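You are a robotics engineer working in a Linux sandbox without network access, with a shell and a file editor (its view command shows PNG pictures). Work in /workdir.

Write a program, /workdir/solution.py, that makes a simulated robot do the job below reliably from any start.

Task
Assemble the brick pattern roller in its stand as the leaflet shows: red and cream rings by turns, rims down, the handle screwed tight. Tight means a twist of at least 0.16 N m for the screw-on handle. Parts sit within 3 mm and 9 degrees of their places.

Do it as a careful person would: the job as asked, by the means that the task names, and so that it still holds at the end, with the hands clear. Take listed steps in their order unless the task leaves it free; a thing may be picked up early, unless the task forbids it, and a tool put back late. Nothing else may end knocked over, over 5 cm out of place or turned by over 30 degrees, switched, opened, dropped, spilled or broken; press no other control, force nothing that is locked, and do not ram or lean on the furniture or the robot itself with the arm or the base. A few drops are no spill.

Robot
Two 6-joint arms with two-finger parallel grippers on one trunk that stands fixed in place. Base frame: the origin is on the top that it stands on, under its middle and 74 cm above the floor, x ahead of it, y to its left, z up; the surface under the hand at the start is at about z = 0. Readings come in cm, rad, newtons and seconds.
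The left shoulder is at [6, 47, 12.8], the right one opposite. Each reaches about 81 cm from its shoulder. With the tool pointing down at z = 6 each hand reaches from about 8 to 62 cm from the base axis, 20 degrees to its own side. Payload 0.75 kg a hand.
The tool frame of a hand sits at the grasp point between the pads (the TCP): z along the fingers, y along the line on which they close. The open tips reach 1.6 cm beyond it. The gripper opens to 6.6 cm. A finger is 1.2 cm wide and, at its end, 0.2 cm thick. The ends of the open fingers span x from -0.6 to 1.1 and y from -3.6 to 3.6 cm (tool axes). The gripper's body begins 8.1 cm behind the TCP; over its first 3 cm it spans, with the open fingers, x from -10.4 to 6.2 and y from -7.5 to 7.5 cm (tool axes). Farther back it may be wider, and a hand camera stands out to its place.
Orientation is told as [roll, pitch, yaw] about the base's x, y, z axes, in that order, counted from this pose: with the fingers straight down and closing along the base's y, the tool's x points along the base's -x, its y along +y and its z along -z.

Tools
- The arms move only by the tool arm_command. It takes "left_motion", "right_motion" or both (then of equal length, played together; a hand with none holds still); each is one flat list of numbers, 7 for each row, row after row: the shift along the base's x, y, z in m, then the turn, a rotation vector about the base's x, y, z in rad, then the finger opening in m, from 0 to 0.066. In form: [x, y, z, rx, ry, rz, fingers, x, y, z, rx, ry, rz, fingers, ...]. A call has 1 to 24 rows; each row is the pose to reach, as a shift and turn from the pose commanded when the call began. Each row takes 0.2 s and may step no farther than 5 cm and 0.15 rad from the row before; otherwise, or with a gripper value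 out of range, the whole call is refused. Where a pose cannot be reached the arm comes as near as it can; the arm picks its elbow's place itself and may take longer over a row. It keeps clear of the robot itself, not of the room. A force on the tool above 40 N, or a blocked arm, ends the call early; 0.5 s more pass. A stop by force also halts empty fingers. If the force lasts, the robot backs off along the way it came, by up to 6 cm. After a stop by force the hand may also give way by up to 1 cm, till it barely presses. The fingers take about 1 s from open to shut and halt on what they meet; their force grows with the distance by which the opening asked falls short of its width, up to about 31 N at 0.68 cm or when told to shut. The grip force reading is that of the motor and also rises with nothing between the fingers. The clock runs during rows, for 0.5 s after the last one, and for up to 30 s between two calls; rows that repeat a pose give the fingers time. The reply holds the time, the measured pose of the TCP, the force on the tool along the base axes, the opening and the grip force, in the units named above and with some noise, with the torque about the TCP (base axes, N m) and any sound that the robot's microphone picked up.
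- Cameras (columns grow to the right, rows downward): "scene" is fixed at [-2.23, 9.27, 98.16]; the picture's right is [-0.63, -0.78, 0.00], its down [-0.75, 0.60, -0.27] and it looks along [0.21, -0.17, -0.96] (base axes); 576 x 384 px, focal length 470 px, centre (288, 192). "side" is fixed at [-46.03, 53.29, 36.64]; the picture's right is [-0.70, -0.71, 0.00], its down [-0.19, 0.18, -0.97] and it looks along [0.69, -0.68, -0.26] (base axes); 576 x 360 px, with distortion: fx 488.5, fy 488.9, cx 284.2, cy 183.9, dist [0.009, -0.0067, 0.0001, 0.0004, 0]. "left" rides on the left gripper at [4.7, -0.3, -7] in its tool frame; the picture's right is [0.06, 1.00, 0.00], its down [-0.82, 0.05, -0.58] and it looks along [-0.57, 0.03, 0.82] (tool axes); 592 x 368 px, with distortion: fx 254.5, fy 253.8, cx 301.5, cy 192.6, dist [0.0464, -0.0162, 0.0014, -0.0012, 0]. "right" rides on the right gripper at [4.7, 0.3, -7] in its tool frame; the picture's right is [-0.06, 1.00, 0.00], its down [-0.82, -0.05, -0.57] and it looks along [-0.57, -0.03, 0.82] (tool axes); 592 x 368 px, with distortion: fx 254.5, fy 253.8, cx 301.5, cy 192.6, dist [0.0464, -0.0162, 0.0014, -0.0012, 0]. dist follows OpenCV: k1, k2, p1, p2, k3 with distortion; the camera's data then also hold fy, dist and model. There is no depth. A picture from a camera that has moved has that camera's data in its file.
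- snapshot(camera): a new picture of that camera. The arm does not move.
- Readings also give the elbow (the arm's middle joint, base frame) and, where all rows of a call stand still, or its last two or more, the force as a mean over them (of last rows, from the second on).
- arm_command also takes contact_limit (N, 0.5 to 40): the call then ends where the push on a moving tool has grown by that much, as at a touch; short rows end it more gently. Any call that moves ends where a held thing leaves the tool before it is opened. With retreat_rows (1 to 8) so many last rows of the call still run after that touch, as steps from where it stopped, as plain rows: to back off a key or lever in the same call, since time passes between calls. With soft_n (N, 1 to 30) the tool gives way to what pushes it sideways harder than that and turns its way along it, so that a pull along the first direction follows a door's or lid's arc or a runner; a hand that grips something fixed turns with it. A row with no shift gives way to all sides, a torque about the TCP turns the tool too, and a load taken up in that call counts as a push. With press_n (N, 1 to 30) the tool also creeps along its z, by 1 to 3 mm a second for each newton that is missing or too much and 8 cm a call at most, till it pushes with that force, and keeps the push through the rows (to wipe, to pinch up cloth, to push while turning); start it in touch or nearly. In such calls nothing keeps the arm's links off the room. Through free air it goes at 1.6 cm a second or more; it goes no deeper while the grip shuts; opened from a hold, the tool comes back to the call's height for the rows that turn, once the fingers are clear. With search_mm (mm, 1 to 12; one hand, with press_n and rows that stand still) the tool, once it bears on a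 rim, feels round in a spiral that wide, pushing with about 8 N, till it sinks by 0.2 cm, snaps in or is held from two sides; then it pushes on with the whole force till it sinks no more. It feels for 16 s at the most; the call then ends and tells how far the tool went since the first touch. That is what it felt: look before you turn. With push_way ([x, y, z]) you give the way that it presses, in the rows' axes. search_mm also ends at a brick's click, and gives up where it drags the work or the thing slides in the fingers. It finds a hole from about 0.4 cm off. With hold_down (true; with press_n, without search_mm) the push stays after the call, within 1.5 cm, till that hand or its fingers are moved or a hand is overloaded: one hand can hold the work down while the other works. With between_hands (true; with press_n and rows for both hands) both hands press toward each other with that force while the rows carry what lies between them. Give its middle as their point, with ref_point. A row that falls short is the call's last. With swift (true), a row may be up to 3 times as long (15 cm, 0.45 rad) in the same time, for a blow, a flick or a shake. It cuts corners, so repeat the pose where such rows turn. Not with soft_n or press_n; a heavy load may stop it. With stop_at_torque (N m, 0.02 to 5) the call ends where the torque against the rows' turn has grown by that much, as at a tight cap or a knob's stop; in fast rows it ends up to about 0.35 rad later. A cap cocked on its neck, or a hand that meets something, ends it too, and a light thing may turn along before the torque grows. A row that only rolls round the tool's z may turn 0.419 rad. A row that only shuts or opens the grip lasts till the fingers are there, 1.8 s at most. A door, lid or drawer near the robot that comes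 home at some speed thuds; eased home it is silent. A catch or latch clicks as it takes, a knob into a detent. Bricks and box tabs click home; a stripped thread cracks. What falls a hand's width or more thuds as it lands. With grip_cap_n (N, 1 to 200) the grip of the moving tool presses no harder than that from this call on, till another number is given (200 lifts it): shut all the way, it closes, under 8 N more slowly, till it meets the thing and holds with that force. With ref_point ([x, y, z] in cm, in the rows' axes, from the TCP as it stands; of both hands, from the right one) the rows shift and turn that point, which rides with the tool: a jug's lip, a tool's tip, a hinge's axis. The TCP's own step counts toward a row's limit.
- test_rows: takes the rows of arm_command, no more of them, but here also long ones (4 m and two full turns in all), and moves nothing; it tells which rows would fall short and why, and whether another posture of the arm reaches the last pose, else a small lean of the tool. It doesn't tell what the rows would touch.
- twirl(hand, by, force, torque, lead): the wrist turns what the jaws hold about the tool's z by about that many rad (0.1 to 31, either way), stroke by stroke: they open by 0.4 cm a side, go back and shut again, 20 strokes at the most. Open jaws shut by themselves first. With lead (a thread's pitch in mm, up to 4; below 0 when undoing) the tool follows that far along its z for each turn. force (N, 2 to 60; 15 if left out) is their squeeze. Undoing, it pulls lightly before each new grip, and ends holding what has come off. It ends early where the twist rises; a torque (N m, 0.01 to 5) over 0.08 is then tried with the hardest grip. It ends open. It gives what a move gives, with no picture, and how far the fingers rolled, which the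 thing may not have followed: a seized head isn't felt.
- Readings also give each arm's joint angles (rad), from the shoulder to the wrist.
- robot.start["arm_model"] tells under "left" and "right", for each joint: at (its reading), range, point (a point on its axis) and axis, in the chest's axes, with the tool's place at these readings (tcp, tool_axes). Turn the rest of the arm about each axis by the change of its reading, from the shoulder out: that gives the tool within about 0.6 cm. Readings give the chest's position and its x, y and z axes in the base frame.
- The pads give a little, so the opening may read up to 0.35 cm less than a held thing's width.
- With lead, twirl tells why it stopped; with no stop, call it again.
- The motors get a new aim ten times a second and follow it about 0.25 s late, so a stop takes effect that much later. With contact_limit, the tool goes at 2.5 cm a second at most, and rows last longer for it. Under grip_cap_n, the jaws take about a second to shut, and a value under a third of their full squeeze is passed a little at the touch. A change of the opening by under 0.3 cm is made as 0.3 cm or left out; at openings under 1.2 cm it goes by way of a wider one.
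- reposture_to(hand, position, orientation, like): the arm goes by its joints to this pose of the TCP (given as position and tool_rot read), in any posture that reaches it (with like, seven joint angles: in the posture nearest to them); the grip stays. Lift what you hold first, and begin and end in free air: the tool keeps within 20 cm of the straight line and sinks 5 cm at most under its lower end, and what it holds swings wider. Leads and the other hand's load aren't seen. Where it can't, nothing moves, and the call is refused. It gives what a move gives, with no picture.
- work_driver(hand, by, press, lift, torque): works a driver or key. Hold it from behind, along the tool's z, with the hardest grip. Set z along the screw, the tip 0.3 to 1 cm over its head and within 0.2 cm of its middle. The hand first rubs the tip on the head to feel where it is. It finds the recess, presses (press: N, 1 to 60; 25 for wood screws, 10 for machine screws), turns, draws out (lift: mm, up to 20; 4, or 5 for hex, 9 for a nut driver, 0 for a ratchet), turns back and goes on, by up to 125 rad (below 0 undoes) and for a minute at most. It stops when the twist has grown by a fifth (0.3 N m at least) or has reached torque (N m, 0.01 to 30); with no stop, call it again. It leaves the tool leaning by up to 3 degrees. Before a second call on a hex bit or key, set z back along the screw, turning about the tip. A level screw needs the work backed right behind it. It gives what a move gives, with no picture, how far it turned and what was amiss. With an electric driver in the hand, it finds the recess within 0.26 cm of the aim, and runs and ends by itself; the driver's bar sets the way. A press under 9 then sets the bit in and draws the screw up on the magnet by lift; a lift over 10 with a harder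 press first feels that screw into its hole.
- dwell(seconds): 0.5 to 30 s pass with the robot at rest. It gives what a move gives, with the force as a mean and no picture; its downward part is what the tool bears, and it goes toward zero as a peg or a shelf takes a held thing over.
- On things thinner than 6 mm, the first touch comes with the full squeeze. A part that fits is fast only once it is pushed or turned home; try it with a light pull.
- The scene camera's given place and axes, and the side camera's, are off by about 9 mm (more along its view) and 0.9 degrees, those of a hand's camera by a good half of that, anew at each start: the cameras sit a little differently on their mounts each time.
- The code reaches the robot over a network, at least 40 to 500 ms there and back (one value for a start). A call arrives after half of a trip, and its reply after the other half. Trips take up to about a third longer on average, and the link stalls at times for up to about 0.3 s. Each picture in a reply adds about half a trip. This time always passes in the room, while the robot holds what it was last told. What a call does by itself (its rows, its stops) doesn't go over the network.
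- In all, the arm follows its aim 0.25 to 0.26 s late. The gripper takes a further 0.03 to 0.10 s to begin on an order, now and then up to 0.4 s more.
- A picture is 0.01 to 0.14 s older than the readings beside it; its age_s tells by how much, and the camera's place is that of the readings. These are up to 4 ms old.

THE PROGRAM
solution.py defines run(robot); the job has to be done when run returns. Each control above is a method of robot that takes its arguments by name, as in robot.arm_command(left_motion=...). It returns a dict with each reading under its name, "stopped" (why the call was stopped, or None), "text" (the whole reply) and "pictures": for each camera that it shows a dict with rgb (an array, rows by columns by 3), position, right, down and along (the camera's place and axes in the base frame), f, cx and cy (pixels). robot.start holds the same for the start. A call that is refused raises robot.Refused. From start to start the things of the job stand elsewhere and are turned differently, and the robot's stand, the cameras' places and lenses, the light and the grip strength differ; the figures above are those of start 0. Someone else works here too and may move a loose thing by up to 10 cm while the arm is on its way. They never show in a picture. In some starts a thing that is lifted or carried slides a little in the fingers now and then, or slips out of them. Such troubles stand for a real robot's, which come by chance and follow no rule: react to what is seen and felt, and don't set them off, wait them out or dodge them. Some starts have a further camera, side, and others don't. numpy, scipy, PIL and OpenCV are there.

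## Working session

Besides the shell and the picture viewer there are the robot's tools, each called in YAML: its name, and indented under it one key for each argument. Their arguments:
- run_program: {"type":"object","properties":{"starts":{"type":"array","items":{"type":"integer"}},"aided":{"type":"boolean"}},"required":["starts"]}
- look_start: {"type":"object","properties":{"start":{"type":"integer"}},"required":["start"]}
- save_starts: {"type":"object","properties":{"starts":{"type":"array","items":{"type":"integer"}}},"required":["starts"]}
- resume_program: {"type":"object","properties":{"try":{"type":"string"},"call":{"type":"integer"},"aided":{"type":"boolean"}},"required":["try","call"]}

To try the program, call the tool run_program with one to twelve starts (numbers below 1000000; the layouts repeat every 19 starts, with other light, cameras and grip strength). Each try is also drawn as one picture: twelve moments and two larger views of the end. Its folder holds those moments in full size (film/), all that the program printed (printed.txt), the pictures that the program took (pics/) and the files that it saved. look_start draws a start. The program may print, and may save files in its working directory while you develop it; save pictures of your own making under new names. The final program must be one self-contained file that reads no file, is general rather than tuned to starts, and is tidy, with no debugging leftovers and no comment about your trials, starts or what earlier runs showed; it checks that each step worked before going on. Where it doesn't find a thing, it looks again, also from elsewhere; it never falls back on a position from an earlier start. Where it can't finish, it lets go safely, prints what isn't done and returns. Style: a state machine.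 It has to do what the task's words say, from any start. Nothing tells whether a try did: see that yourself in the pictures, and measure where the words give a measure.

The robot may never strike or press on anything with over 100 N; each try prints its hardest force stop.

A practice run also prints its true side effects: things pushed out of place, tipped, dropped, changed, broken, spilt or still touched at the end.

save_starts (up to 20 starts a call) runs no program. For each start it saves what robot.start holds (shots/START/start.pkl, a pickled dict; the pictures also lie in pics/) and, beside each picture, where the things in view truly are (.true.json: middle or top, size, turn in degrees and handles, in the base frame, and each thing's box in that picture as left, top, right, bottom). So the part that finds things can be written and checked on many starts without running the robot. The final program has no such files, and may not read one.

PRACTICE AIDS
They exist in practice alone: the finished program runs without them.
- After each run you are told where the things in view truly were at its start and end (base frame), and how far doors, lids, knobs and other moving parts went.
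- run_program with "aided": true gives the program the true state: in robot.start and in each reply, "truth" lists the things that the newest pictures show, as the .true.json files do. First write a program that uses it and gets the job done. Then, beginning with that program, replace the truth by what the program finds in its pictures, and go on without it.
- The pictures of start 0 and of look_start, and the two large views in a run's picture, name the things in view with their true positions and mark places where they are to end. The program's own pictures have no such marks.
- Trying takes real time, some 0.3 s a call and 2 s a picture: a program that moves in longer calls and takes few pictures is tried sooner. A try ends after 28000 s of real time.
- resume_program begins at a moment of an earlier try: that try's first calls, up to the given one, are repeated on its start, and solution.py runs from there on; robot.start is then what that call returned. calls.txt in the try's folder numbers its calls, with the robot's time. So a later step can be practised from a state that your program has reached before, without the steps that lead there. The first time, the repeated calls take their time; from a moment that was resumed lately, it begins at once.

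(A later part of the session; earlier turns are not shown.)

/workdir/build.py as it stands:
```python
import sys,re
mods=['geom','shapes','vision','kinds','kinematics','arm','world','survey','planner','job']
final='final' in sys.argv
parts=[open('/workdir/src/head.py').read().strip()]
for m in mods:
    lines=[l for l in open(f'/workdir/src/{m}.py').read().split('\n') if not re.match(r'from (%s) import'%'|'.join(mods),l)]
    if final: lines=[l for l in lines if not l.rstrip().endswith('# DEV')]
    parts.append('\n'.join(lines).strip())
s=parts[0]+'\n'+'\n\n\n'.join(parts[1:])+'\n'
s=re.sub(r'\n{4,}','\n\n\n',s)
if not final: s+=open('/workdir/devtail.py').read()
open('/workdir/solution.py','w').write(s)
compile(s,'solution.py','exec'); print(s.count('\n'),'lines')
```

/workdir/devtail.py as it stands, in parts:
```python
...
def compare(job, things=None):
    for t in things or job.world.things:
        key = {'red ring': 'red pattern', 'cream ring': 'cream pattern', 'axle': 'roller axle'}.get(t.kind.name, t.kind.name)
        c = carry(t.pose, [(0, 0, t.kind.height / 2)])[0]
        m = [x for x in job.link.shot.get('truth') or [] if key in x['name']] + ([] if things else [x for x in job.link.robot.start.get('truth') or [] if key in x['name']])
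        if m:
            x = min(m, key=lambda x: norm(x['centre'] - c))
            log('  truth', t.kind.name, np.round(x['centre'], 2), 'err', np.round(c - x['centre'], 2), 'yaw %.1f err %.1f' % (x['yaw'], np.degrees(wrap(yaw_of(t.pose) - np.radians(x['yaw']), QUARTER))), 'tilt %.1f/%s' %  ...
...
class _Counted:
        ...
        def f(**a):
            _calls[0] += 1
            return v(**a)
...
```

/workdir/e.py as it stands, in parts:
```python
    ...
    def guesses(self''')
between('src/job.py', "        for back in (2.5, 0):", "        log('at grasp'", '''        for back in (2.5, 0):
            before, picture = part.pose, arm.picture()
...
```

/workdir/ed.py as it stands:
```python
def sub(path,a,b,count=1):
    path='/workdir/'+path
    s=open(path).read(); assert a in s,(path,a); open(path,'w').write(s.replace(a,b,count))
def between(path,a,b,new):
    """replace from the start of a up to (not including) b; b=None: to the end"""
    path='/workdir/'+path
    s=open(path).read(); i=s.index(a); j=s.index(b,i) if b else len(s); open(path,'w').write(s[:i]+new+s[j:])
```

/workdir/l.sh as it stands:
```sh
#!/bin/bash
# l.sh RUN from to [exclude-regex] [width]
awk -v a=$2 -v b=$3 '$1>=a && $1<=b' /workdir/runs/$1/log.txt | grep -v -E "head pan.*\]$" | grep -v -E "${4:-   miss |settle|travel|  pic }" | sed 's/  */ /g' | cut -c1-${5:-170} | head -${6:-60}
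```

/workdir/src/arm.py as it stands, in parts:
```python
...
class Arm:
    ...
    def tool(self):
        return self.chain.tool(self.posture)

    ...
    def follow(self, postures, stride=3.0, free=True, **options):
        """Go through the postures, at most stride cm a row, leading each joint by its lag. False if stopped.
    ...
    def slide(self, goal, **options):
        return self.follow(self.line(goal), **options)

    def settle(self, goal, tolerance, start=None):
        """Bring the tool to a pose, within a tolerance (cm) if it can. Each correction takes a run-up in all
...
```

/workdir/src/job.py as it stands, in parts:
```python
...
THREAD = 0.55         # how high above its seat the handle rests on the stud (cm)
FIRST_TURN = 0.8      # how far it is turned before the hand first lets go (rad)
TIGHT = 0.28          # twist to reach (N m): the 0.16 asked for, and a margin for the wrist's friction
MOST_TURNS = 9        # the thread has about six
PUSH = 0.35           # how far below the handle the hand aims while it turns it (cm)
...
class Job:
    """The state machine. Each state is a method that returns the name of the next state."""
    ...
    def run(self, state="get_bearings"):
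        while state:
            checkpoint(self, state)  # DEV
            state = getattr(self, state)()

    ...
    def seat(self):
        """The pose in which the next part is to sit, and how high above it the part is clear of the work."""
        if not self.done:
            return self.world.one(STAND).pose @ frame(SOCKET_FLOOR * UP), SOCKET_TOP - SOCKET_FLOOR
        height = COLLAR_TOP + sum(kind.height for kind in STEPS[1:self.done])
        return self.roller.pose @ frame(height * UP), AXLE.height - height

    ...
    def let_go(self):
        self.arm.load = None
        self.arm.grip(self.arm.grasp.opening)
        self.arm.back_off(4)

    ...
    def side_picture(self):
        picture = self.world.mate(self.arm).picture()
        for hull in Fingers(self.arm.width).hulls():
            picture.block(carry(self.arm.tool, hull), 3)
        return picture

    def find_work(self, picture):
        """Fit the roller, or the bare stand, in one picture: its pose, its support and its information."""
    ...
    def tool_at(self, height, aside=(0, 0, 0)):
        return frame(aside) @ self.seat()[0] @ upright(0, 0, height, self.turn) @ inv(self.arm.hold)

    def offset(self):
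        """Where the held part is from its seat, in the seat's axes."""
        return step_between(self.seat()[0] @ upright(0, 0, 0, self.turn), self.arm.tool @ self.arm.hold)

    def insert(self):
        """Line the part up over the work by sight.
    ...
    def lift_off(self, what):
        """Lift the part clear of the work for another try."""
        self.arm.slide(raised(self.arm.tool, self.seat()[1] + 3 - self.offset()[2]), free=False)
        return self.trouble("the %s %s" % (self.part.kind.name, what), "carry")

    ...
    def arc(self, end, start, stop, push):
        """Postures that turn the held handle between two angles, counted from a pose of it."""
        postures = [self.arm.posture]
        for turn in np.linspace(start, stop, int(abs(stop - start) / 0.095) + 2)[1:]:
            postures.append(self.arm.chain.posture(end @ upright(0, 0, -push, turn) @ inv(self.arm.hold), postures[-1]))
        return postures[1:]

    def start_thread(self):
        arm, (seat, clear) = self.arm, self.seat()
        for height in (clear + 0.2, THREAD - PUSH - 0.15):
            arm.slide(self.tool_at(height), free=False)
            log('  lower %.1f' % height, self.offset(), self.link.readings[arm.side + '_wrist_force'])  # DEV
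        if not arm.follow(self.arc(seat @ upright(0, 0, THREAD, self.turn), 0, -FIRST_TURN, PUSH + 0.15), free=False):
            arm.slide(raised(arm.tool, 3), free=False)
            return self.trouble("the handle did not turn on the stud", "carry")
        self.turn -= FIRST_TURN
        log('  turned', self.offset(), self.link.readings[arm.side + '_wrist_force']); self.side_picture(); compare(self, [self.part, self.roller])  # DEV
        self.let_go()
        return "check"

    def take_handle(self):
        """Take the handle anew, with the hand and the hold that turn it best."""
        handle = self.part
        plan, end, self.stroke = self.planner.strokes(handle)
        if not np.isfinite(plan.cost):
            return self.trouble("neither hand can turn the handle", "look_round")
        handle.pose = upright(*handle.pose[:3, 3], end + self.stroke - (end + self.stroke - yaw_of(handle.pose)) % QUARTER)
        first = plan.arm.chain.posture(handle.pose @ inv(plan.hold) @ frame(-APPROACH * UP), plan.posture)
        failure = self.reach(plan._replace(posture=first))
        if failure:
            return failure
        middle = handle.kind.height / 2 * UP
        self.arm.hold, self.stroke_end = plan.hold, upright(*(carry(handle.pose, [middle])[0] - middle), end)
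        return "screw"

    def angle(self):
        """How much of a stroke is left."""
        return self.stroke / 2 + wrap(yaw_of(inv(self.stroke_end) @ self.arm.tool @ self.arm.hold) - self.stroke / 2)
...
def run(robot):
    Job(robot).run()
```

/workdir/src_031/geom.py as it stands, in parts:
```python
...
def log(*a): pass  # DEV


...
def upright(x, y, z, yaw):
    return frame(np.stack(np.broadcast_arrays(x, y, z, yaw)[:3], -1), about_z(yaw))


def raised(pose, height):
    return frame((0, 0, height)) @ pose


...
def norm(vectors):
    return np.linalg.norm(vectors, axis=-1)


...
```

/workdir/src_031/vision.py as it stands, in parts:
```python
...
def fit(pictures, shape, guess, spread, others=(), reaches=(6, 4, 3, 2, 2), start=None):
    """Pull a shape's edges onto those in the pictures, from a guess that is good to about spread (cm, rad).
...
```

resume_program:
  try: "031_start17"
  call: 389
  aided: true

```text
start 17: the program ran to its end; ended at 700 s after 183 calls; force stops 0; side effects: rol handle is still touched; picture: runs/034_start17/film.png
truly, at the start (base frame, cm): roller stand middle [17.4, -4.2, 2.5], turned -95.0 degrees; roller axle middle [38.6, -19.4, 6.1], turned -2.0 degrees; end disc middle [11.5, -19.0, 1.3], turned -90.0 degrees; red pattern ring middle [5.8, 22.2, 1.2], turned 100.0 degrees; cream pattern ring middle [20.9, 16.0, 1.4], turned 114.0 degrees; red pattern ring middle [10.8, 13.9, 1.4], turned 39.0 degrees; cream pattern ring middle [27.6, 25.4, 1.4], turned 99.0 degrees; red pattern ring middle [20.2, 27.1, 1.1], turned 60.0 degrees; cream pattern ring middle [28.0, 12.0, 1.4], turned -90.0 degrees; end disc middle [25.5, -19.0, 1.3], turned -90.0 degrees; screw-on handle middle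 [11.5, -28.0, 3.6], turned -90.0 degrees; roller leaflet middle [47.6, -9.3, 13.3], turned -91.0 degrees; axle parts board middle [19.5, -23.5, 1.9], turned -90.0 degrees; ring parts board middle [19.5, 16.5, 0.4], turned -90.0 degrees; grey trial tile middle [51.0, -41.5, 0.4], turned -99.0 degrees
truly, at the end (base frame, cm): roller stand middle [17.4, -4.2, 2.5], turned -95.0 degrees; roller axle middle [17.4, -4.2, 9.1], turned 175.0 degrees; end disc middle [17.4, -4.2, 15.1], turned -95.0 degrees; red pattern ring middle [17.4, -4.2, 13.0], turned 175.0 degrees; cream pattern ring middle [17.4, -4.2, 14.1], turned 175.0 degrees; red pattern ring middle [17.4, -4.2, 10.8], turned 85.0 degrees; cream pattern ring middle [17.4, -4.2, 9.7], turned 85.0 degrees; red pattern ring middle [17.4, -4.2, 8.6], turned 175.0 degrees; cream pattern ring middle [17.4, -4.2, 11.9], turned -95.0 degrees; end disc middle [17.4, -4.2, 7.6], turned -95.0 degrees; screw-on handle middle [17.3, -4.3, 20.6], turned -7.0 degrees; ring parts board middle [19.5, 16.5, 0.4], turned -90.0 degrees; axle parts board middle [19.5, -23.5, 1.9], turned -90.0 degrees; roller leaflet middle [47.7, -9.3, 13.3], turned -91.0 degrees
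```

```bash
cd /workdir && grep -E "TAP|TURNED|LIFTED|Trace" runs/034_start17/log.txt | sed 's/  */ /g' | cut -c1-150; grep -E "misfits|fused" runs/034_start17/log.txt | head -12 | cut -c1-120
```

```text
539 TAP 0 0 [-0.001 -0.082 0.769] 9.5 [([17.4, -4.2, 9.1], 175.0, 0), ([17.5, -4.2, 19.0], -6.0, 0)]
542 TURNED [0.164 0.142 0.715] 8.7 [([17.4, -4.2, 9.1], 174.0, 0), ([17.4, -4.1, 19.0], -52.0, 0)]
546 LIFTED [([17.4, -4.2, 9.1], 175.0, 0), ([17.4, -4.1, 20.4], -6.0, 1)]
553 TAP 0.2 0 [ 0.051 -0.126 0.814] 17.6 [([17.4, -4.1, 9.1], 175.0, 1), ([17.5, -4.1, 19.0], -6.0, 1)]
556 TURNED [ 0.012 -0.021 0.78 ] 8.6 [([17.4, -4.2, 9.1], 174.0, 1), ([17.5, -4.2, 19.0], -52.0, 1)]
560 LIFTED [([17.4, -4.2, 9.1], 176.0, 0), ([17.3, -4.1, 20.5], -6.0, 1)]
567 TAP -0.2 0 [0.028 0.097 0.645] 13.2 [([17.4, -4.2, 9.1], 175.0, 0), ([17.4, -4.2, 19.0], -6.0, 0)]
570 TURNED [-0.027 0.175 0.718] 6.4 [([17.4, -4.2, 9.1], 175.0, 0), ([17.4, -4.2, 19.0], -52.0, 0)]
574 LIFTED [([17.4, -4.2, 9.1], 176.0, 0), ([17.3, -4.2, 20.5], -6.0, 0)]
583 TAP 0 0.2 [ 0.32 -0.134 0.918] 17.2 [([17.4, -4.1, 9.1], 176.0, 0), ([17.5, -3.9, 19.2], -6.0, 1)]
586 TURNED [ 0.326 -0.204 0.906] 7.8 [([17.4, -4.2, 9.1], 175.0, 0), ([17.7, -3.9, 19.2], -52.0, 2)]
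590 LIFTED [([17.4, -4.2, 9.1], 175.0, 0), ([17.3, -4.1, 20.6], -5.0, 1)]
599 TAP 0 -0.2 [-0.224 0.072 0.727] 8.2 [([17.4, -4.3, 9.1], 174.0, 1), ([17.4, -4.4, 19.0], -6.0, 1)]
602 TURNED [-0.067 0.104 0.771] 8.5 [([17.4, -4.2, 9.1], 174.0, 0), ([17.4, -4.3, 19.0], -52.0, 0)]
606 LIFTED [([17.4, -4.2, 9.1], 175.0, 0), ([17.4, -4.1, 20.4], -6.0, 0)]
612 TAP 0.35 0 [ 0.026 -0.424 0.905] 8.4 [([17.4, -4.2, 9.1], 175.0, 0), ([17.7, -4.2, 19.2], -6.0, 2)]
615 TURNED [ 0.131 -0.305 0.989] 7.6 [([17.4, -4.0, 9.1], 175.0, 1), ([17.7, -4.1, 19.2], -52.0, 2)]
619 LIFTED [([17.4, -4.2, 9.1], 174.0, 0), ([17.2, -4.2, 20.6], -7.0, 1)]
628 TAP -0.35 0 [-0.034 0.161 0.855] 7.3 [([17.4, -4.2, 9.1], 174.0, 0), ([17.2, -4.2, 19.2], -8.0, 1)]
631 TURNED [0.123 0.223 0.864] 7.6 [([17.4, -4.2, 9.1], 173.0, 0), ([17.3, -4.0, 19.2], -53.0, 2)]
635 LIFTED [([17.4, -4.2, 9.1], 174.0, 0), ([17.2, -4.1, 20.6], -7.0, 1)]
644 TAP 0 0.35 [ 0.458 -0.057 0.783] 8.3 [([17.4, -4.2, 9.1], 174.0, 0), ([17.5, -3.8, 19.2], -7.0, 2)]
647 TURNED [ 0.432 -0.21 0.88 ] 8.3 [([17.4, -4.2, 9.1], 174.0, 0), ([17.8, -3.9, 19.2], -53.0, 4)]
652 LIFTED [([17.4, -4.2, 9.1], 175.0, 0), ([17.3, -4.3, 20.5], -7.0, 2)]
661 TAP 0 -0.35 [-0.34 -0.114 0.849] 6.9 [([17.4, -4.2, 9.1], 175.0, 0), ([17.5, -4.6, 19.2], -7.0, 2)]
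663 TURNED [-0.172 0.179 0.945] 7.3 [([17.4, -4.2, 9.1], 175.0, 0), ([17.4, -4.4, 19.2], -52.0, 4)]
668 LIFTED [([17.4, -4.2, 9.1], 175.0, 0), ([17.3, -4.2, 20.8], -6.0, 3)]
677 TAP 0.5 0 [ 0.109 -0.595 0.832] 8.1 [([17.4, -4.2, 9.1], 175.0, 0), ([18.0, -4.2, 19.2], -7.0, 3)]
680 TURNED [ 0.159 -0.61 0.861] 8.7 [([17.4, -4.1, 9.1], 175.0, 1), ([18.2, -4.2, 19.2], -53.0, 4)]
684 LIFTED [([17.4, -4.2, 9.1], 175.0, 0), ([17.4, -4.1, 20.5], -6.0, 3)]
693 TAP 0 0.5 [0.501 0.057 0.828] 9.1 [([17.4, -4.2, 9.1], 175.0, 0), ([17.4, -3.8, 19.2], -7.0, 2)]
696 TURNED [ 0.534 -0.125 0.927] 9.2 [([17.4, -4.2, 9.1], 175.0, 0), ([17.7, -3.8, 19.2], -53.0, 4)]
700 LIFTED [([17.4, -4.2, 9.1], 175.0, 0), ([17.3, -4.3, 20.6], -7.0, 3)]
528   misfits [ 5.637 21.124 22.517 21.657]
528 fused [-0.113 -0.067  0.243  0.004 -0.009 -0.005] 0.07 offset [ 0.004 -0.55   2.987 -0.013  0.006  0.027]
530   misfits [ 2.822 20.703 20.594 22.383]
530 fused [ 0.07   0.002  0.02   0.006  0.003 -0.012] 0.06 offset [ 0.024 -0.014  2.099 -0.002 -0.005  0.018]
532   misfits [ 1.415 20.726 20.485 20.87 ]
532 fused [-0.005 -0.022  0.023 -0.    -0.01   0.01 ] 0.06 offset [-0.042  0.022  1.514 -0.003  0.001 -0.012]
546   misfits [12.898 21.342 24.534 31.065]
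546 fused [-0.102  0.032 -0.023  0.011 -0.012  0.002] 0.06 offset [-0.034 -0.11   2.107 -0.036  0.005 -0.004]
560   misfits [11.586 20.803 24.964 30.778]
560 fused [ 0.058  0.095 -0.083  0.024 -0.01  -0.003] 0.06 offset [ 0.011  0.014  2.198 -0.039  0.01  -0.004]
574   misfits [ 9.545 21.227 22.831 28.426]
574 fused [ 0.016 -0.004  0.01   0.008 -0.005  0.001] 0.06 offset [ 0.015  0.061  2.219 -0.024  0.005 -0.006]
```

```bash
cd /workdir && python - <<'E'
from ed import *
J='src/job.py'
between(J, '    def start_thread(self):', '    def take_handle(self):', '''    def start_thread(self):
        """Set the handle on the stud and give it a first turn. It is let go only if it holds in a light pull."""
        arm, (seat, clear) = self.arm, self.seat()
        for height in (clear + 0.2, THREAD - PUSH - 0.15):
            arm.slide(self.tool_at(height, self.aside), free=False)
            log('  lower %.1f' % height, self.offset(), self.link.readings[arm.side + '_wrist_force'])  # DEV
        if norm(self.offset()[:2]) > 0.5:
            return self.lift_off("missed the stud")
        resting = seat @ upright(0, 0, THREAD, self.turn)
        if not (arm.follow(self.arc(resting, 0, -FIRST_TURN, PUSH + 0.15), free=False) and self.pull()):
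            arm.follow(self.arc(resting, self.offset()[5], 0.2, 0), free=False)
            return self.lift_off("did not take the thread")
        self.turn -= FIRST_TURN
        log('  turned', self.offset(), self.link.readings[arm.side + '_wrist_force']); self.side_picture(); compare(self, [self.part, self.roller])  # DEV
        self.let_go()
        return "check"

    def pull(self):
        """Whether the roller is seen to come along when the handle is lifted a little."""
        arm, start, before = self.arm, self.arm.tool, self.find_work(self.side_picture())[0]
        arm.slide(raised(start, PULL), free=False)
        picture, lift = self.side_picture(), arm.tool[2, 3] - start[2, 3]
        fits = [fit([picture], self.roller.shape, raised(before, height), (0.1, 0.1, 0.08, 0.02, 0.02, 0.03), reaches=(3, 2, 2))
                for height in np.linspace(0, lift, 5)]
        rise = max(fits, key=lambda found: found[1])[0][2, 3] - before[2, 3]
        log('  pull %.2f %.2f' % (lift, rise), np.array([f[1] for f in fits]), self.link.readings[arm.side + '_wrist_force']); compare(self, [self.part, self.roller])  # DEV
        arm.slide(raised(start, -0.1), free=False)
        return rise > 0.4 * lift > 0

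''')
sub(J, 'TIGHT = 0.28 ', 'PULL = 0.7            # how far it is then lifted to see that it holds (cm)\nTIGHT = 0.28 ')
E
python build.py; echo "031_start17/ck389.pkl none" > resume.txt; cat > patch.py <<'E'
def go(self):
    self.insert()
    self.aside = np.array([0.4, 0, 0]); self.arm.settle(self.tool_at(self.seat()[1] + 0.8, self.aside), 0.1)
    s = self.start_thread(); log('->', s)
    Job.take_handle = lambda self: None
    self.run(s)
go(job)
E
```

```text
1947 lines
```

resume_program:
  try: "031_start17"
  call: 389
  aided: true

```text
start 17: the program ran to its end; ended at 585 s after 57 calls; force stops 0; side effects: none; picture: runs/035_start17/film.png
truly, at the start (base frame, cm): roller stand middle [17.4, -4.2, 2.5], turned -95.0 degrees; roller axle middle [38.6, -19.4, 6.1], turned -2.0 degrees; end disc middle [11.5, -19.0, 1.3], turned -90.0 degrees; red pattern ring middle [5.8, 22.2, 1.2], turned 100.0 degrees; cream pattern ring middle [20.9, 16.0, 1.4], turned 114.0 degrees; red pattern ring middle [10.8, 13.9, 1.4], turned 39.0 degrees; cream pattern ring middle [27.6, 25.4, 1.4], turned 99.0 degrees; red pattern ring middle [20.2, 27.1, 1.1], turned 60.0 degrees; cream pattern ring middle [28.0, 12.0, 1.4], turned -90.0 degrees; end disc middle [25.5, -19.0, 1.3], turned -90.0 degrees; screw-on handle middle [11.5, -28.0, 3.6], turned -90.0 degrees; roller leaflet middle [47.6, -9.3, 13.3], turned -91.0 degrees; axle parts board middle [19.5, -23.5, 1.9], turned -90.0 degrees; ring parts board middle [19.5, 16.5, 0.4], turned -90.0 degrees; grey trial tile middle [51.0, -41.5, 0.4], turned -99.0 degrees
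truly, at the end (base frame, cm): roller stand middle [17.4, -4.2, 2.5], turned -95.0 degrees; roller axle middle [17.4, -4.2, 9.1], turned 176.0 degrees; end disc middle [17.4, -4.2, 15.1], turned -94.0 degrees; red pattern ring middle [17.4, -4.2, 13.0], turned 176.0 degrees; cream pattern ring middle [17.4, -4.2, 14.1], turned 175.0 degrees; red pattern ring middle [17.4, -4.2, 10.8], turned 86.0 degrees; cream pattern ring middle [17.4, -4.2, 9.7], turned 86.0 degrees; red pattern ring middle [17.4, -4.2, 8.6], turned 175.0 degrees; cream pattern ring middle [17.4, -4.2, 11.9], turned -94.0 degrees; end disc middle [17.4, -4.2, 7.6], turned -95.0 degrees; screw-on handle middle [17.4, -4.2, 19.0], turned -81.0 degrees; ring parts board middle [19.5, 16.5, 0.4], turned -90.0 degrees; axle parts board middle [19.5, -23.5, 1.9], turned -90.0 degrees; roller leaflet middle [47.7, -9.3, 13.3], turned -91.0 degrees
```

```bash
cd /workdir && ./l.sh 035_start17 530 700 '   miss |settle|travel|  pic |   work|in hand|sight|misfits' 150 50
```

```text
535 fused [ 0.037 -0.028 -0.021 0.01 0.005 -0.024] 0.06 offset [ 0.004 -0.108 2.176 -0.011 0.003 0.006]
535 truth handle [17.5 -4.2 20.4] err [ 0.1 0.03 -0.03] yaw -6.0 err 2.6 tilt 1.2/2
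535 truth axle [17.4 -4.2 9.1] err [ 0.15 0.07 -0.26] yaw 175.0 err -0.1 tilt 0.1/0
543 lower 0.9 [ 0.189 -0.537 0.775 0.001 0.001 -0.002] [3.5, 8.9, 12.1]
543 lower 0.1 [ 0.158 -0.462 0.907 -0.004 -0.024 -0.006] [5.4, 10.9, 9.9]
547 pull 0.86 -0.03 [0.653 0.643 0.632 0.612 0.542] [-1.0, 0.1, -6.0]
547 truth handle [17.7 -4.3 20. ] err [-0.1 0.13 0.37] yaw -53.0 err -40.4 tilt 1.2/3
547 truth axle [17.4 -4.2 9.1] err [ 0.15 0.07 -0.26] yaw 174.0 err 0.9 tilt 0.1/0
552 TROUBLE the handle did not take the thread -> carry
552 -> carry
552 STATE carry call 415 done 9
552 route 0.8085381868349757
561 STATE insert call 418 done 9
561 fused [-0. -0.037 0.208 -0.003 -0.009 0.011] 0.07 offset [-0.248 -0.614 3.637 0.039 0.035 -0.109]
561 truth handle [18. -4.8 21.9] err [ 0.03 0.12 -0.28] yaw -45.0 err 3.0 tilt 3.5/6
561 truth axle [17.4 -4.2 9.1] err [ 0.11 0.09 -0.46] yaw 175.0 err -0.1 tilt 0.1/0
567 fused [ 0.031 0.081 -0.004 0.018 -0.009 -0.014] 0.06 offset [-0.061 0.03 2.031 0.012 0.002 -0.004]
567 truth handle [17.5 -4.4 20.3] err [ 0. 0.19 -0.28] yaw -39.0 err 4.5 tilt 0.6/4
567 truth axle [17.4 -4.2 9.1] err [ 0.15 0.02 -0.46] yaw 175.0 err -0.1 tilt 0.1/0
574 STATE start_thread call 434 done 9
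575 lower 0.9 [ 0.018 0.005 0.965 0.008 -0.002 -0.006] [4.7, 15.0, 2.1]
576 lower 0.1 [ 0.158 0.219 0.735 0.01 -0.01 -0.006] [1.4, 3.2, 17.4]
580 pull 0.59 0.58 [0.528 0.53 0.62 0.628 0.63 ] [0.8, 1.5, -9.6]
580 truth handle [17.4 -4.3 19.6] err [0.1 0.09 0.42] yaw -82.0 err -42.5 tilt 0.6/1
580 truth axle [17.4 -4.3 9.7] err [ 0.15 0.12 -1.06] yaw 175.0 err -0.1 tilt 0.1/1
581 turned [-0.188 0.239 0.662 0.019 0.001 0.008] [4.6, 12.4, 2.7]
581 truth handle [17.3 -4.3 19. ] err [0.2 0.09 1.02] yaw -81.0 err -43.5 tilt 0.6/0
581 truth axle [17.4 -4.2 9.1] err [ 0.15 0.02 -0.46] yaw 176.0 err -1.1 tilt 0.1/0
584 STATE check call 444 done 9
585 check handle 0.67 1.41 1.07 [0.001 0.004 0.737] tilt 1.8
585 truth handle [17.4 -4.2 19. ] err [ 0.19 -0.08 -0.27] yaw -81.0 err -1.7 tilt 1.9/0
585 truth axle [17.4 -4.2 9.1] err [ 0.15 0.02 -0.46] yaw 176.0 err -1.1 tilt 0.1/0
585 STATE take_handle call 446 done 9
585 real time 55 cpu 6
```

```bash
cd /workdir && for s in 11 13 14 15 16 18; do echo == $s; grep -E " stroke |torque grew" runs/031_start$s/log.txt | tail -7 | sed 's/  */ /g' | cut -c1-150; done; grep -h " null " runs/031*/log.txt | awk '{print $3, $(NF-1), $(NF-2)}' | sort | awk '{a[$1]=a[$1]" "$2} END {for (k in a) print k, a[k]}'
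```

```text
== 11
753 stroke 0.00 turns 4.83 True twist 0.032 rise -0.007 [ 0.02 0.227 -0.077 0.006 0.009 0.002] 2.07 [5.8, 15.2, 4.5]
770 stroke 1.57 turns 5.08 True twist 0.040 rise 0.001 [ 0.294 -0.054 0.029 0.012 -0.003 -0.002] 2.07 [1.6, 4.9, -1.0]
774 stroke 0.00 turns 5.33 True twist 0.028 rise -0.011 [ 0.023 0.205 -0.002 0.005 0.012 -0.007] 2.07 [6.0, 13.9, 6.7]
790 stroke 1.57 turns 5.58 True twist 0.026 rise -0.012 [ 0.185 -0.044 -0.033 0.008 -0.006 0.004] 2.07 [1.6, 3.9, -2.7]
793 TEXT arm_command stopped in row 11 (right hand): the torque grew by the amount asked; the commanded pose is now the measured one
793 stroke 0.73 turns 5.71 False twist -0.059 rise -0.094 [0.13 0.217 0.031 0.013 0.006 0. ] 2.11 [-2.2, -5.0, 0.8]
794 stroke 0.66 turns 5.72 True twist 0.550 rise 0.514 [ 0.164 0.216 -0.031 0.013 0.003 0.047] 2.11 [0.0, -7.0, 6.2]
== 13
862 stroke 0.00 turns 4.98 True twist 0.048 rise 0.004 [-0.061 0.108 -0.042 0.005 0.008 -0.003] 2.09 [3.9, 12.9, 6.2]
881 stroke 1.57 turns 5.23 True twist 0.076 rise 0.033 [ 0.028 0.074 -0.03 0.008 -0.004 0.005] 2.09 [5.2, 13.9, 5.9]
886 stroke 0.00 turns 5.48 True twist 0.071 rise 0.025 [-0.009 0.078 -0.045 0.004 0.009 0.003] 2.09 [4.9, 15.8, 7.1]
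904 TEXT arm_command stopped in row 12 (right hand): the torque grew by the amount asked; the commanded pose is now the measured one
904 stroke 2.15 turns 5.64 False twist -0.021 rise -0.069 [ 0.139 0.115 0.096 0.004 -0.008 0. ] 2.09 [-1.2, -4.1, -0.2]
905 stroke 2.08 turns 5.65 True twist 0.291 rise 0.243 [ 0.069 0.127 0.106 0.005 -0.01 0.034] 2.09 [4.4, 13.0, 10.3]
906 stroke 2.01 turns 5.66 True twist 0.342 rise 0.293 [ 0.086 0.08 0.046 0.006 -0.01 0.039] 2.12 [0.9, 3.3, 15.1]
== 14
979 TEXT arm_command stopped in row 14 (right hand): the torque grew by the amount asked; the commanded pose is now the measured one
979 stroke 0.38 turns 5.74 False twist -0.013 rise -0.029 [0.124 0.018 0.057 0.014 0.007 0. ] 2.1 [-2.6, -4.3, -2.8]
980 stroke 0.31 turns 5.75 True twist 0.223 rise 0.207 [0.039 0.059 0.025 0.011 0.007 0.023] 2.1 [0.9, -7.6, 12.8]
981 stroke 0.24 turns 5.76 True twist 0.235 rise 0.219 [-0.132 0.205 0.03 0.01 0.013 0.032] 2.1 [2.1, 2.7, 18.8]
982 stroke 0.17 turns 5.78 True twist 0.263 rise 0.248 [-0.092 0.104 0.027 0.013 0.008 0.036] 2.1 [4.1, 9.7, 8.1]
983 stroke 0.10 turns 5.79 True twist 0.263 rise 0.247 [-0.039 0.007 -0.036 0.013 0.008 0.032] 2.1 [5.0, 8.9, 7.1]
984 stroke 0.03 turns 5.80 True twist 0.381 rise 0.365 [-0.091 0.064 -0.004 0.01 0.01 0.048] 2.1 [3.2, 1.8, 16.8]
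== 15
950 stroke 0.00 turns 4.66 True twist 0.052 rise -0.011 [-0.031 0.14 -0.061 0.003 0. 0.004] 2.08 [-6.5, 18.5, -0.5]
966 stroke 0.00 turns 4.91 True twist 0.012 rise -0.048 [-0.089 0.087 -0.052 0.006 0.001 0.005] 2.08 [-5.8, 17.9, -0.4]
982 stroke 0.00 turns 5.16 True twist 0.112 rise 0.055 [-0.118 0.152 -0.032 -0. 0. 0.012] 2.08 [-6.8, 18.5, -0.8]
998 stroke 0.00 turns 5.41 True twist 0.030 rise -0.030 [-0.057 0.109 -0.133 0.001 0.005 0.001] 2.08 [-5.9, 18.9, -0.9]
1015 TEXT arm_command stopped in row 17 (left hand): the torque grew by the amount asked; the commanded pose is now the measured one
1015 stroke 0.07 turns 5.65 False twist -0.009 rise -0.066 [-0.072 0.162 -0.096 0.009 0.006 0. ] 2.08 [0.9, -3.1, 0.9]
1016 stroke 0.00 turns 5.66 True twist 0.342 rise 0.286 [-0.108 0.134 -0.079 0.005 0.001 0.039] 2.08 [-6.4, 18.4, 1.4]
== 16
1010 stroke 0.00 turns 4.93 True twist 0.014 rise -0.021 [-0.013 -0.109 0.045 -0.007 -0.002 0.007] 2.08 [-2.0, 10.3, 0.4]
1025 stroke 0.00 turns 5.18 True twist 0.009 rise -0.025 [ 0.006 -0.09 -0.083 -0.002 0. 0.003] 2.08 [-3.6, 12.7, 0.1]
1038 stroke 0.00 turns 5.43 True twist 0.013 rise -0.022 [-0.009 -0.112 -0.015 -0.007 -0.002 0.009] 2.08 [-4.2, 14.6, 0.2]
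1051 TEXT arm_command stopped in row 16 (left hand): the torque grew by the amount asked; the commanded pose is now the measured one
1051 stroke 0.29 turns 5.64 False twist -0.032 rise -0.066 [ 0.102 -0.059 0.083 -0.006 -0.005 0. ] 2.08 [-2.4, 6.3, -0.1]
1052 stroke 0.22 turns 5.65 True twist 0.271 rise 0.236 [ 0.106 -0.047 0.083 -0.008 -0.005 0.04 ] 2.08 [0.6, -3.5, 13.4]
1053 stroke 0.15 turns 5.66 True twist 0.351 rise 0.317 [ 0.038 0.003 0.06 -0.005 -0. 0.042] 2.08 [-4.0, 7.9, 5.2]
== 18
1062 stroke 0.00 turns 4.92 True twist 0.034 rise 0.007 [ 0.017 0.057 -0.152 -0.003 -0.005 0.007] 2.08 [-3.5, 14.6, 0.0]
1077 stroke 0.00 turns 5.17 True twist 0.030 rise 0.002 [-0.052 -0.039 -0.026 -0.007 -0.002 0.007] 2.09 [-1.5, 8.1, 3.3]
1092 stroke 0.00 turns 5.42 True twist 0.040 rise 0.011 [-0.04 0.065 -0.123 -0. 0.001 0.006] 2.08 [-4.1, 16.6, 1.2]
1110 TEXT arm_command stopped in row 14 (left hand): the torque grew by the amount asked; the commanded pose is now the measured one
1110 stroke 0.36 turns 5.61 False twist -0.015 rise -0.045 [-0.012 0.007 0.043 -0.002 0. 0. ] 2.09 [1.3, -6.4, 3.7]
1111 stroke 0.29 turns 5.62 True twist 0.287 rise 0.257 [ 0.004 0.03 0.038 -0.002 -0.005 0.043] 2.09 [0.3, 1.5, 13.6]
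1112 stroke 0.22 turns 5.63 True twist 0.344 rise 0.315 [ 0.021 0.09 -0.06 -0.002 -0.006 0.049] 2.09 [-4.4, 13.1, 2.9]
end  0.42 0.45 0.47 0.49 0.50 0.50 0.53 0.62 0.70 0.71 0.79 0.82 0.91 0.92
red  0.42 0.43 0.46 0.49 0.49 0.51 0.52 0.54 0.55 0.55 0.56 0.57 0.58 0.59 0.60 0.61 0.61 0.62 0.65 0.67 0.69
cream  0.47 0.49 0.52 0.52 0.53 0.53 0.54 0.56 0.56 0.57 0.57 0.57 0.58 0.59 0.61 0.61 0.62 0.63 0.63 0.66 0.69
handle  0.35 0.36 0.36 0.38 0.39 0.43 0.43
```

```bash
cd /workdir && grep " null end" runs/031*/log.txt | awk '{print $1, $(NF-2), $(NF-1), $NF}' | sed 's/runs.031_//; s/.log.txt//' | tr '\n' ';'; echo; grep -h -E "^[0-9]+ check " runs/03[01]*/log.txt | sed 's/ ring//; s/ disc//' | awk '{print $3, $5}' | sort | awk '{a[$1]=a[$1]" "$2} END {for (k in a) print k, substr(a[k],1,110)}'; cat src/survey.py
```

```text
start11:165 0.56 0.92 8.8;start11:473 0.48 0.49 0.2;start13:199 0.54 0.79 9.200000000000001;start13:550 0.62 0.62 0.2;start14:222 0.50 0.53 8.200000000000001;start14:546 0.44 0.45 0.4;start15:181 0.41 0.47 8.6;start15:556 0.50 0.50 0.0;start16:205 0.50 0.91 7.4;start16:633 0.50 0.50 0.0;start17:149 0.37 0.82 9.200000000000001;start17:469 0.42 0.42 0.0;start18:177 0.55 0.71 9.200000000000001;start18:613 0.70 0.70 0.0;
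end  1.03 1.09 1.10 1.10 1.12 1.14 1.15 1.18 1.21 1.21 1.28 1.31 1.31 1.31 1.31 1.34 1.34 1.38 1.38 1.40 1.40 1.40
red  1.14 1.14 1.14 1.17 1.17 1.19 1.20 1.23 1.24 1.24 1.27 1.27 1.28 1.30 1.30 1.31 1.32 1.32 1.34 1.35 1.36 1.36
cream  0.72 0.81 1.26 1.28 1.30 1.31 1.31 1.32 1.35 1.35 1.36 1.37 1.37 1.37 1.38 1.38 1.38 1.40 1.40 1.40 1.40 1.41
axle  1.02 1.09 1.13 1.13 1.19 1.19 1.22 1.23 1.25 1.25 1.34 1.35 1.37 1.37
handle  0.27 0.39 1.02 1.04 1.08 1.10 1.10 1.12 1.12 1.18 1.18 1.19 1.19 1.19 1.21 1.22 1.23 1.24 1.25 1.26 1.28 1.30
from world import *

WORK_AREA = (2, 56, -46, 46)
LOOKING_FLOOR = 16.5
FLAT = (1.0, 1.0, 0.3, 0.02, 0.02, 0.15)


class Calibration:
    """Finds the arms' joint offsets and camera mounts from pictures of the fingers, the boards and the stand."""

    def __init__(self, world):
        self.arms, self.marks, self.sightings = world.arms, world.all(BOARD, STAND), []
        self.mounts, self.places = [arm.mount for arm in self.arms], np.array([t.pose for t in self.marks])
        arm_spread = [0.03, 0.015, 0.015, 0.07, 0.04, 0.07, 0.5, 0.5, 0.7, 0.012, 0.012, 0.012]
        self.spread = np.array(2 * arm_spread + len(self.marks) * [3, 3, 0.08, 0.002, 0.002, 0.1])
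        self.values = np.zeros(len(self.spread))

    def run(self, views):
        """Calibrate from views (arm, joint readings, picture), whose pictures get their true poses. False if
        they show too little."""
        for arm in self.arms:
            if not self.find_fingers(arm, [picture for owner, _, picture in views if owner is arm]):
                return False
        self.solve()
        for view in views:
            self.sight(*view, roughly=True)
            self.solve()
        for _ in range(2):
            del self.sightings[len(self.arms):]
            seen = [self.sight(*view) for view in views]
            self.solve()
        for arm, reading, picture in views:
            picture.pose = arm.chain.tool(reading + arm.offsets) @ arm.mount
        log('calibration', seen, np.round(self.errors, 1), self.values)  # DEV
        return all(sum(count for count, view in zip(seen, views) if view[0] is arm) >= 6 for arm in self.arms)

    def note(self, arm, reading, mark, seen, information, play):
        """Keep the pose of a mark (-1: the fingers) as the camera saw it; play is the camera's own (cm, rad)."""
        to_mark = adjoint(inv(seen))
        scatter = np.linalg.inv(information) + to_mark @ np.diag(np.repeat(play, 3) ** 2) @ to_mark.T
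        self.sightings.append((self.arms.index(arm), reading, mark, seen, np.linalg.cholesky(np.linalg.inv(scatter)).T))

    def find_fingers(self, arm, pictures):
        """The fingers are what stays dark in all of a camera's pictures."""
        if len(pictures) < 4:
            return False
        light = np.median([picture.tone.mean(2) for picture in pictures], 0)
        grey = 255 * ramp(light / np.median(light[:len(light) // 3]), 0.55, 0.85)
        silhouette, fingers = Picture(dict(pictures[0].data, rgb=np.dstack(3 * [grey]))), Fingers(arm.width)
        for picture in pictures + [silhouette]:
            picture.pose = arm.mount
        found = []
        for _ in range(4):
            guess = fingers.pattern.polish([silhouette], np.eye(4), (0.6, 0.6, 0.9, 0.003, 0.003, 0.003),
                                           (0.5, 0.4, 0.3, 0.2, 0.15, 0.12), 600)[0]
            found.append(fit([silhouette], fingers, guess, (0.3, 0.3, 0.3, 0.02, 0.02, 0.02)))
        tool, support, information = fit(pictures, fingers, max(found, key=lambda item: item[1])[0],
                                         (0.5, 0.5, 0.5, 0.05, 0.05, 0.05), reaches=(3, 2, 2))
        log('fingers', arm.side, [round(f[1], 2) for f in found], round(support, 2), tool[:3, 3])  # DEV
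        self.note(arm, arm.reading, -1, inv(arm.mount) @ tool, information, (0.01, 0.002))
        for picture in pictures:
            for hull in fingers.hulls():
                picture.block(carry(tool, hull), 3)
        return support > 0.55

    def sight(self, arm, reading, picture, roughly=False):
        """Note the marks that a picture shows, and tell how many they are."""
        picture.pose, before = arm.chain.tool(reading + arm.offsets) @ arm.mount, len(self.sightings)
        spread = np.repeat((0.4, 0.012), 3)
        if roughly:
            align(picture, self.marks, (1.2, 1.2, 1.0, 0.05, 0.05, 0.06))
        for index, mark in enumerate(self.marks):
            pose, support, information = fit([picture], mark.shape, mark.pose, spread, reaches=(8, 6, 4, 3, 2, 2))
            if support > 0.45:
                self.note(arm, reading, index, inv(picture.pose) @ pose, information - np.diag(0.98 / spread ** 2), (0.1, 0.003))
        return len(self.sightings) - before

    def solve(self):
        sides, readings, marks, seen, weights = (np.array(column) for column in zip(*self.sightings))

        def misfits(values):
            tools, mounts = np.zeros_like(seen), np.zeros_like(seen)
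            for k, arm in enumerate(self.arms):
                own = values[12 * k:12 * k + 12]
                tools[sides == k] = arm.chain.tool(readings[sides == k] + own[:6])
                mounts[sides == k] = nudge(self.mounts[k], own[6:])
            poses = np.where((marks < 0)[:, None, None], tools, nudge(self.places, values[24:].reshape(-1, 6))[marks])
            errors = (weights @ step_between(seen, inv(tools @ mounts) @ poses)[..., None])[..., 0]
            size = (errors ** 2).sum(1, keepdims=True) / 16 + 1e-9
            return np.r_[(errors * np.sqrt(np.log1p(size) / size)).ravel(), values / self.spread]

        result = least_squares(misfits, self.values, x_scale=self.spread, ftol=1e-4, max_nfev=30)
        self.values = result.x
        self.errors = norm(result.fun[:-len(self.values)].reshape(-1, 6))  # DEV
        for k, arm in enumerate(self.arms):
            arm.offsets, arm.mount = self.values[12 * k:12 * k + 6], nudge(self.mounts[k], self.values[12 * k + 6:12 * k + 12])
        for mark, pose in zip(self.marks, nudge(self.places, self.values[24:].reshape(-1, 6))):
            mark.pose = pose


def align(picture, marks, spread):
    """Correct a picture's pose so that the marks lie where it shows them."""
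    pattern = Pattern(*[mark.kind.pattern.placed(inv(picture.pose) @ mark.pose) for mark in marks])
    tries = [pattern.polish([picture], picture.pose, spread, (2.5, 2, 1.5, 1.1, 0.8, 0.6, 0.4, 0.3), 500) for _ in range(2)]
    moved = max(tries, key=lambda found: found[1])[0]
    picture.pose = picture.pose @ inv(moved) @ picture.pose


def lying(heading, tilt=QUARTER + 0.09, height=1.75):
    """The pose of the axle or the handle when it lies or leans, with the middle of its wood over the origin."""
    return frame(height * UP, about_z(heading) @ about_y(tilt)) @ frame(-2.5 * UP)


def nearest(pictures, thing, count=4):
    """The few pictures that show a thing best; none in which it is far off or mostly hidden."""
    points = carry(thing.pose, thing.shape.points[::5])
    shown = [p.free[p.index(p.project(carry(inv(p.pose), points)))].mean() / apart(p.pose, thing.pose) for p in pictures]
    return [pictures[k] for k in np.argsort(shown)[::-1][:count] if shown[k] > 0.018]


class Survey:
    """Finds the things in pictures."""

    def __init__(self, world):
        self.world = world

    def search(self, pictures, kind, poses, gap, count, spread, others=()):
        """The likeliest poses of a kind among many, refined, as (merit, pose), best first."""
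        found = []
        for pose in peaks(poses, kind.pattern.score(pictures, poses, gap), count, max(2.5, 0.5 * kind.radius)):
            pose, score = kind.pattern.polish(pictures, pose, spread, gap * np.array([1, 0.7, 0.5, 0.4]), 150)
            found.append((score, pose))
        return sorted(found, key=lambda item: -item[0])

    def plates(self, pictures, kind, count, taken=()):
        """Up to count boards or stands that the pictures show, apart from some things already taken."""
        step, yaws = (2.0, np.arange(18) * 0.175) if kind is BOARD else (1.5, np.arange(6) * 0.262)
        found, things = [], []
        for score, pose in self.search(pictures, kind, places(WORK_AREA, step, [0], yaws), 0.8 * step, 5, (1, 1, 0, 0, 0, 0.1)):
            pose, support, _ = fit(pictures, kind.shape, pose, (1, 1, 0.01, 0.001, 0.001, 0.1))
            found.append((score + support, pose))
        log(kind.name, [(round(m, 2), p[:2, 3]) for m, p in found])  # DEV
        for merit, pose in sorted(found, key=lambda item: -item[0]):
            if merit > 0.6 and all(apart(pose, t.pose) > 12 for t in things + list(taken)):
                things.append(Thing(kind, pose))
        return things[:count]

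    def furniture(self, pictures):
        """Start the world anew with both boards, the stand and the leaflet. False if one is missing."""
        boards = self.plates(pictures, BOARD, 2)
        things = boards + self.plates(pictures, STAND, 1, boards)
        if len(things) < 3:
            return False
        self.world.things = things + self.world.all(LEAFLET)
        return self.leaflet(pictures)

    def leaflet(self, pictures):
        beyond = max(t.pose[0, 3] for t in self.world.all(BOARD)) + 8
        poses = places((beyond, beyond + 30, -35, 35), 1.0, [0], np.arange(-5, 6) * 0.05) @ LEAFLET_ON_TABLE
        found = []
        for score, pose in self.search(pictures, LEAFLET, poses, 1.1, 4, (0.7, 0.5, 0.3, 0.01, 0.02, 0.01)):
            pose, support, _ = fit(pictures, LEAFLET.shape, pose, (1, 0.5, 0.5, 0.02, 0.03, 0.02))
            found.append((score + support + LEAFLET.pattern.score(pictures, pose[None], 3.0)[0], pose))
        log('leaflet', [(round(m, 2), p[:3, 3]) for m, p in found])  # DEV
        if found:
            self.world.things = [t for t in self.world.things if t.kind is not LEAFLET]
            self.world.things.append(Thing(LEAFLET, max(found, key=lambda item: item[0])[1]))
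        return bool(found)

    def holder(self, pictures):
        """Find the block that is fixed on one of the boards."""
        poses = [board.pose @ upright(0, 0, 0, turn) @ HOLDER_ON_BOARD for board in self.world.all(BOARD) for turn in (0, np.pi)]
        fits = [fit(pictures, HOLDER.shape, pose, (0.2, 0.2, 0.1, 0.005, 0.005, 0.02)) for pose in poses]
        log('holder', [round(f[1], 2) for f in fits])  # DEV
        self.world.things = [t for t in self.world.things if t.kind is not HOLDER]
        self.world.things.append(Thing(HOLDER, max(fits, key=lambda found: found[1])[0]))

    def resting(self, kind):
        """The poses in which a loose part may be at rest, one array for each way of resting."""
        spots = places(WORK_AREA, 0.8, [0], [0])
        spots[:, 2, 3] = self.world.ground(spots[:, :3, 3])
        if kind in WASHERS:
            return [spots]
        ways = [[lying(heading) for heading in np.arange(32) * np.pi / 16]]
        if kind is AXLE:
            ways.append([lying(heading, tilt, 2.5) for tilt in (0.55, 0.7, 0.85, 1.0) for heading in np.arange(-3, 4) * 0.15])
        return [spots] + [np.vstack([spots @ pose for pose in way]) for way in ways]

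    def refine(self, pictures, thing, spread, tries=8):
        """Fit a part, whatever its turn about its axis. Gives how well the pictures bear it out (0 to 2)."""
        others = self.world.screens(thing)
        pose = best_fit(pictures, thing.shape, thing.pose, np.r_[spread, 0.3], others, tries)[0]
        turned = [fit(pictures, thing.shape, pose @ upright(0, 0, 0, turn), (0.1, 0.1, 0.1, 0.02, 0.02, 0.2), others, (3, 2, 2))
                  for turn in np.arange(-3, 3) * QUARTER / 6]
        pose = max(turned, key=lambda found: found[1])[0]
        turn = upright(0, 0, 0, yaw_of(inv(thing.pose) @ pose))
        thing.pose, support, _ = fit(pictures, thing.shape, thing.pose @ turn, np.r_[np.full(3, max(spread[:3])), spread[3:], 0.5],
                                     others, (3, 2, 2), pose)
        thing.support = support  # DEV
        return 1.5 * support + 0.5 * thing.kind.pattern.score(pictures, thing.pose[None], 0.35, others)[0]

    def confirm(self, picture, thing):
        """Fit a part in a near picture, where it is thought to be or else round there. Gives the merit."""
        guess, found = thing.pose, []
        for spread, tries in (((0.3, 0.3, 0.3, 0.04, 0.04), 8), ((0.7, 0.7, 0.5, 0.08, 0.08), 36)):
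            thing.pose = guess
            found.append((self.refine([picture], thing, spread, tries), thing.pose))
            if found[-1][0] > 1.25:
                break
        merit, thing.pose = max(found, key=lambda item: item[0])
        return merit

    def guesses(self, pictures, kind, count):
        """Rough poses in which the pictures may show parts of a kind."""
        poses = [holder.pose @ frame(HOLDER_FLOOR * UP) for holder in self.world.all(HOLDER) if kind is AXLE]
        for way in self.resting(kind):
            inner = carry(way, [(1.5, 0, kind.height) if kind in WASHERS else (0, 0, 3.0)])[:, 0]
            suits, seen = np.sum([(p.free[at] * p.colours[at + (int(kind.pattern.rows[0, 8]),)], p.free[at])
                                  for p in pictures for at in [p.index(p.project(carry(inv(p.pose), inner)))]], 0)
            way = way[suits > 0.35 * seen]
            way = way[self.world.distance(carry(way, [(0, 0, kind.height / 2 + 0.3)]), tuple(self.world.all(BOARD)))[:, 0] > 0]
            poses += [pose for _, pose in self.search(pictures, kind, way, 0.7, count, (0.4, 0.4, 0.4, 0.08, 0.08, 0))]
        return poses

    def candidates(self, pictures, kind, count):
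        """Likely parts of a kind, each with its merit."""
        things = [Thing(kind, pose) for pose in self.guesses(pictures, kind, count + 3)]
        spread, tries = ((0.3, 0.3, 0.3, 0.12, 0.12), 6) if kind in WASHERS else ((0.5, 0.5, 1.0, 0.12, 0.12), 14)
        return [(self.refine(best, thing, spread, tries), thing) for thing in things for best in [nearest(pictures, thing)] if best]

    def parts(self, pictures, kinds):
        """Add to the world the parts of the listed kinds that the pictures show. Gives the missing kinds."""
        found = sum((self.candidates(pictures, kind, kinds.count(kind)) for kind in dict.fromkeys(kinds)), [])
        missing, taken = list(kinds), []
        for merit, thing in sorted(found, key=lambda item: -item[0] - 0.2 * (item[1].kind is AXLE)):
            core = carry(thing.pose, np.outer(np.linspace(0.2, 0.8, 5) * thing.kind.height, UP))
            ok = 0  # DEV
            if thing.kind in missing and merit > 0.85 and all(t.shape.distance(carry(inv(t.pose), core)).min() > 0.3 for t in taken):
                missing.remove(thing.kind)
                taken.append(thing)
                ok = 1  # DEV
            if merit > 0.8: log('  part', '*' * ok, thing.kind.name, '%.2f %.2f' % (merit, thing.support), np.round(thing.pose[:3, 3], 1), round(np.degrees(tilt_of(thing.pose))))  # DEV
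        self.world.things += taken
        return missing
```

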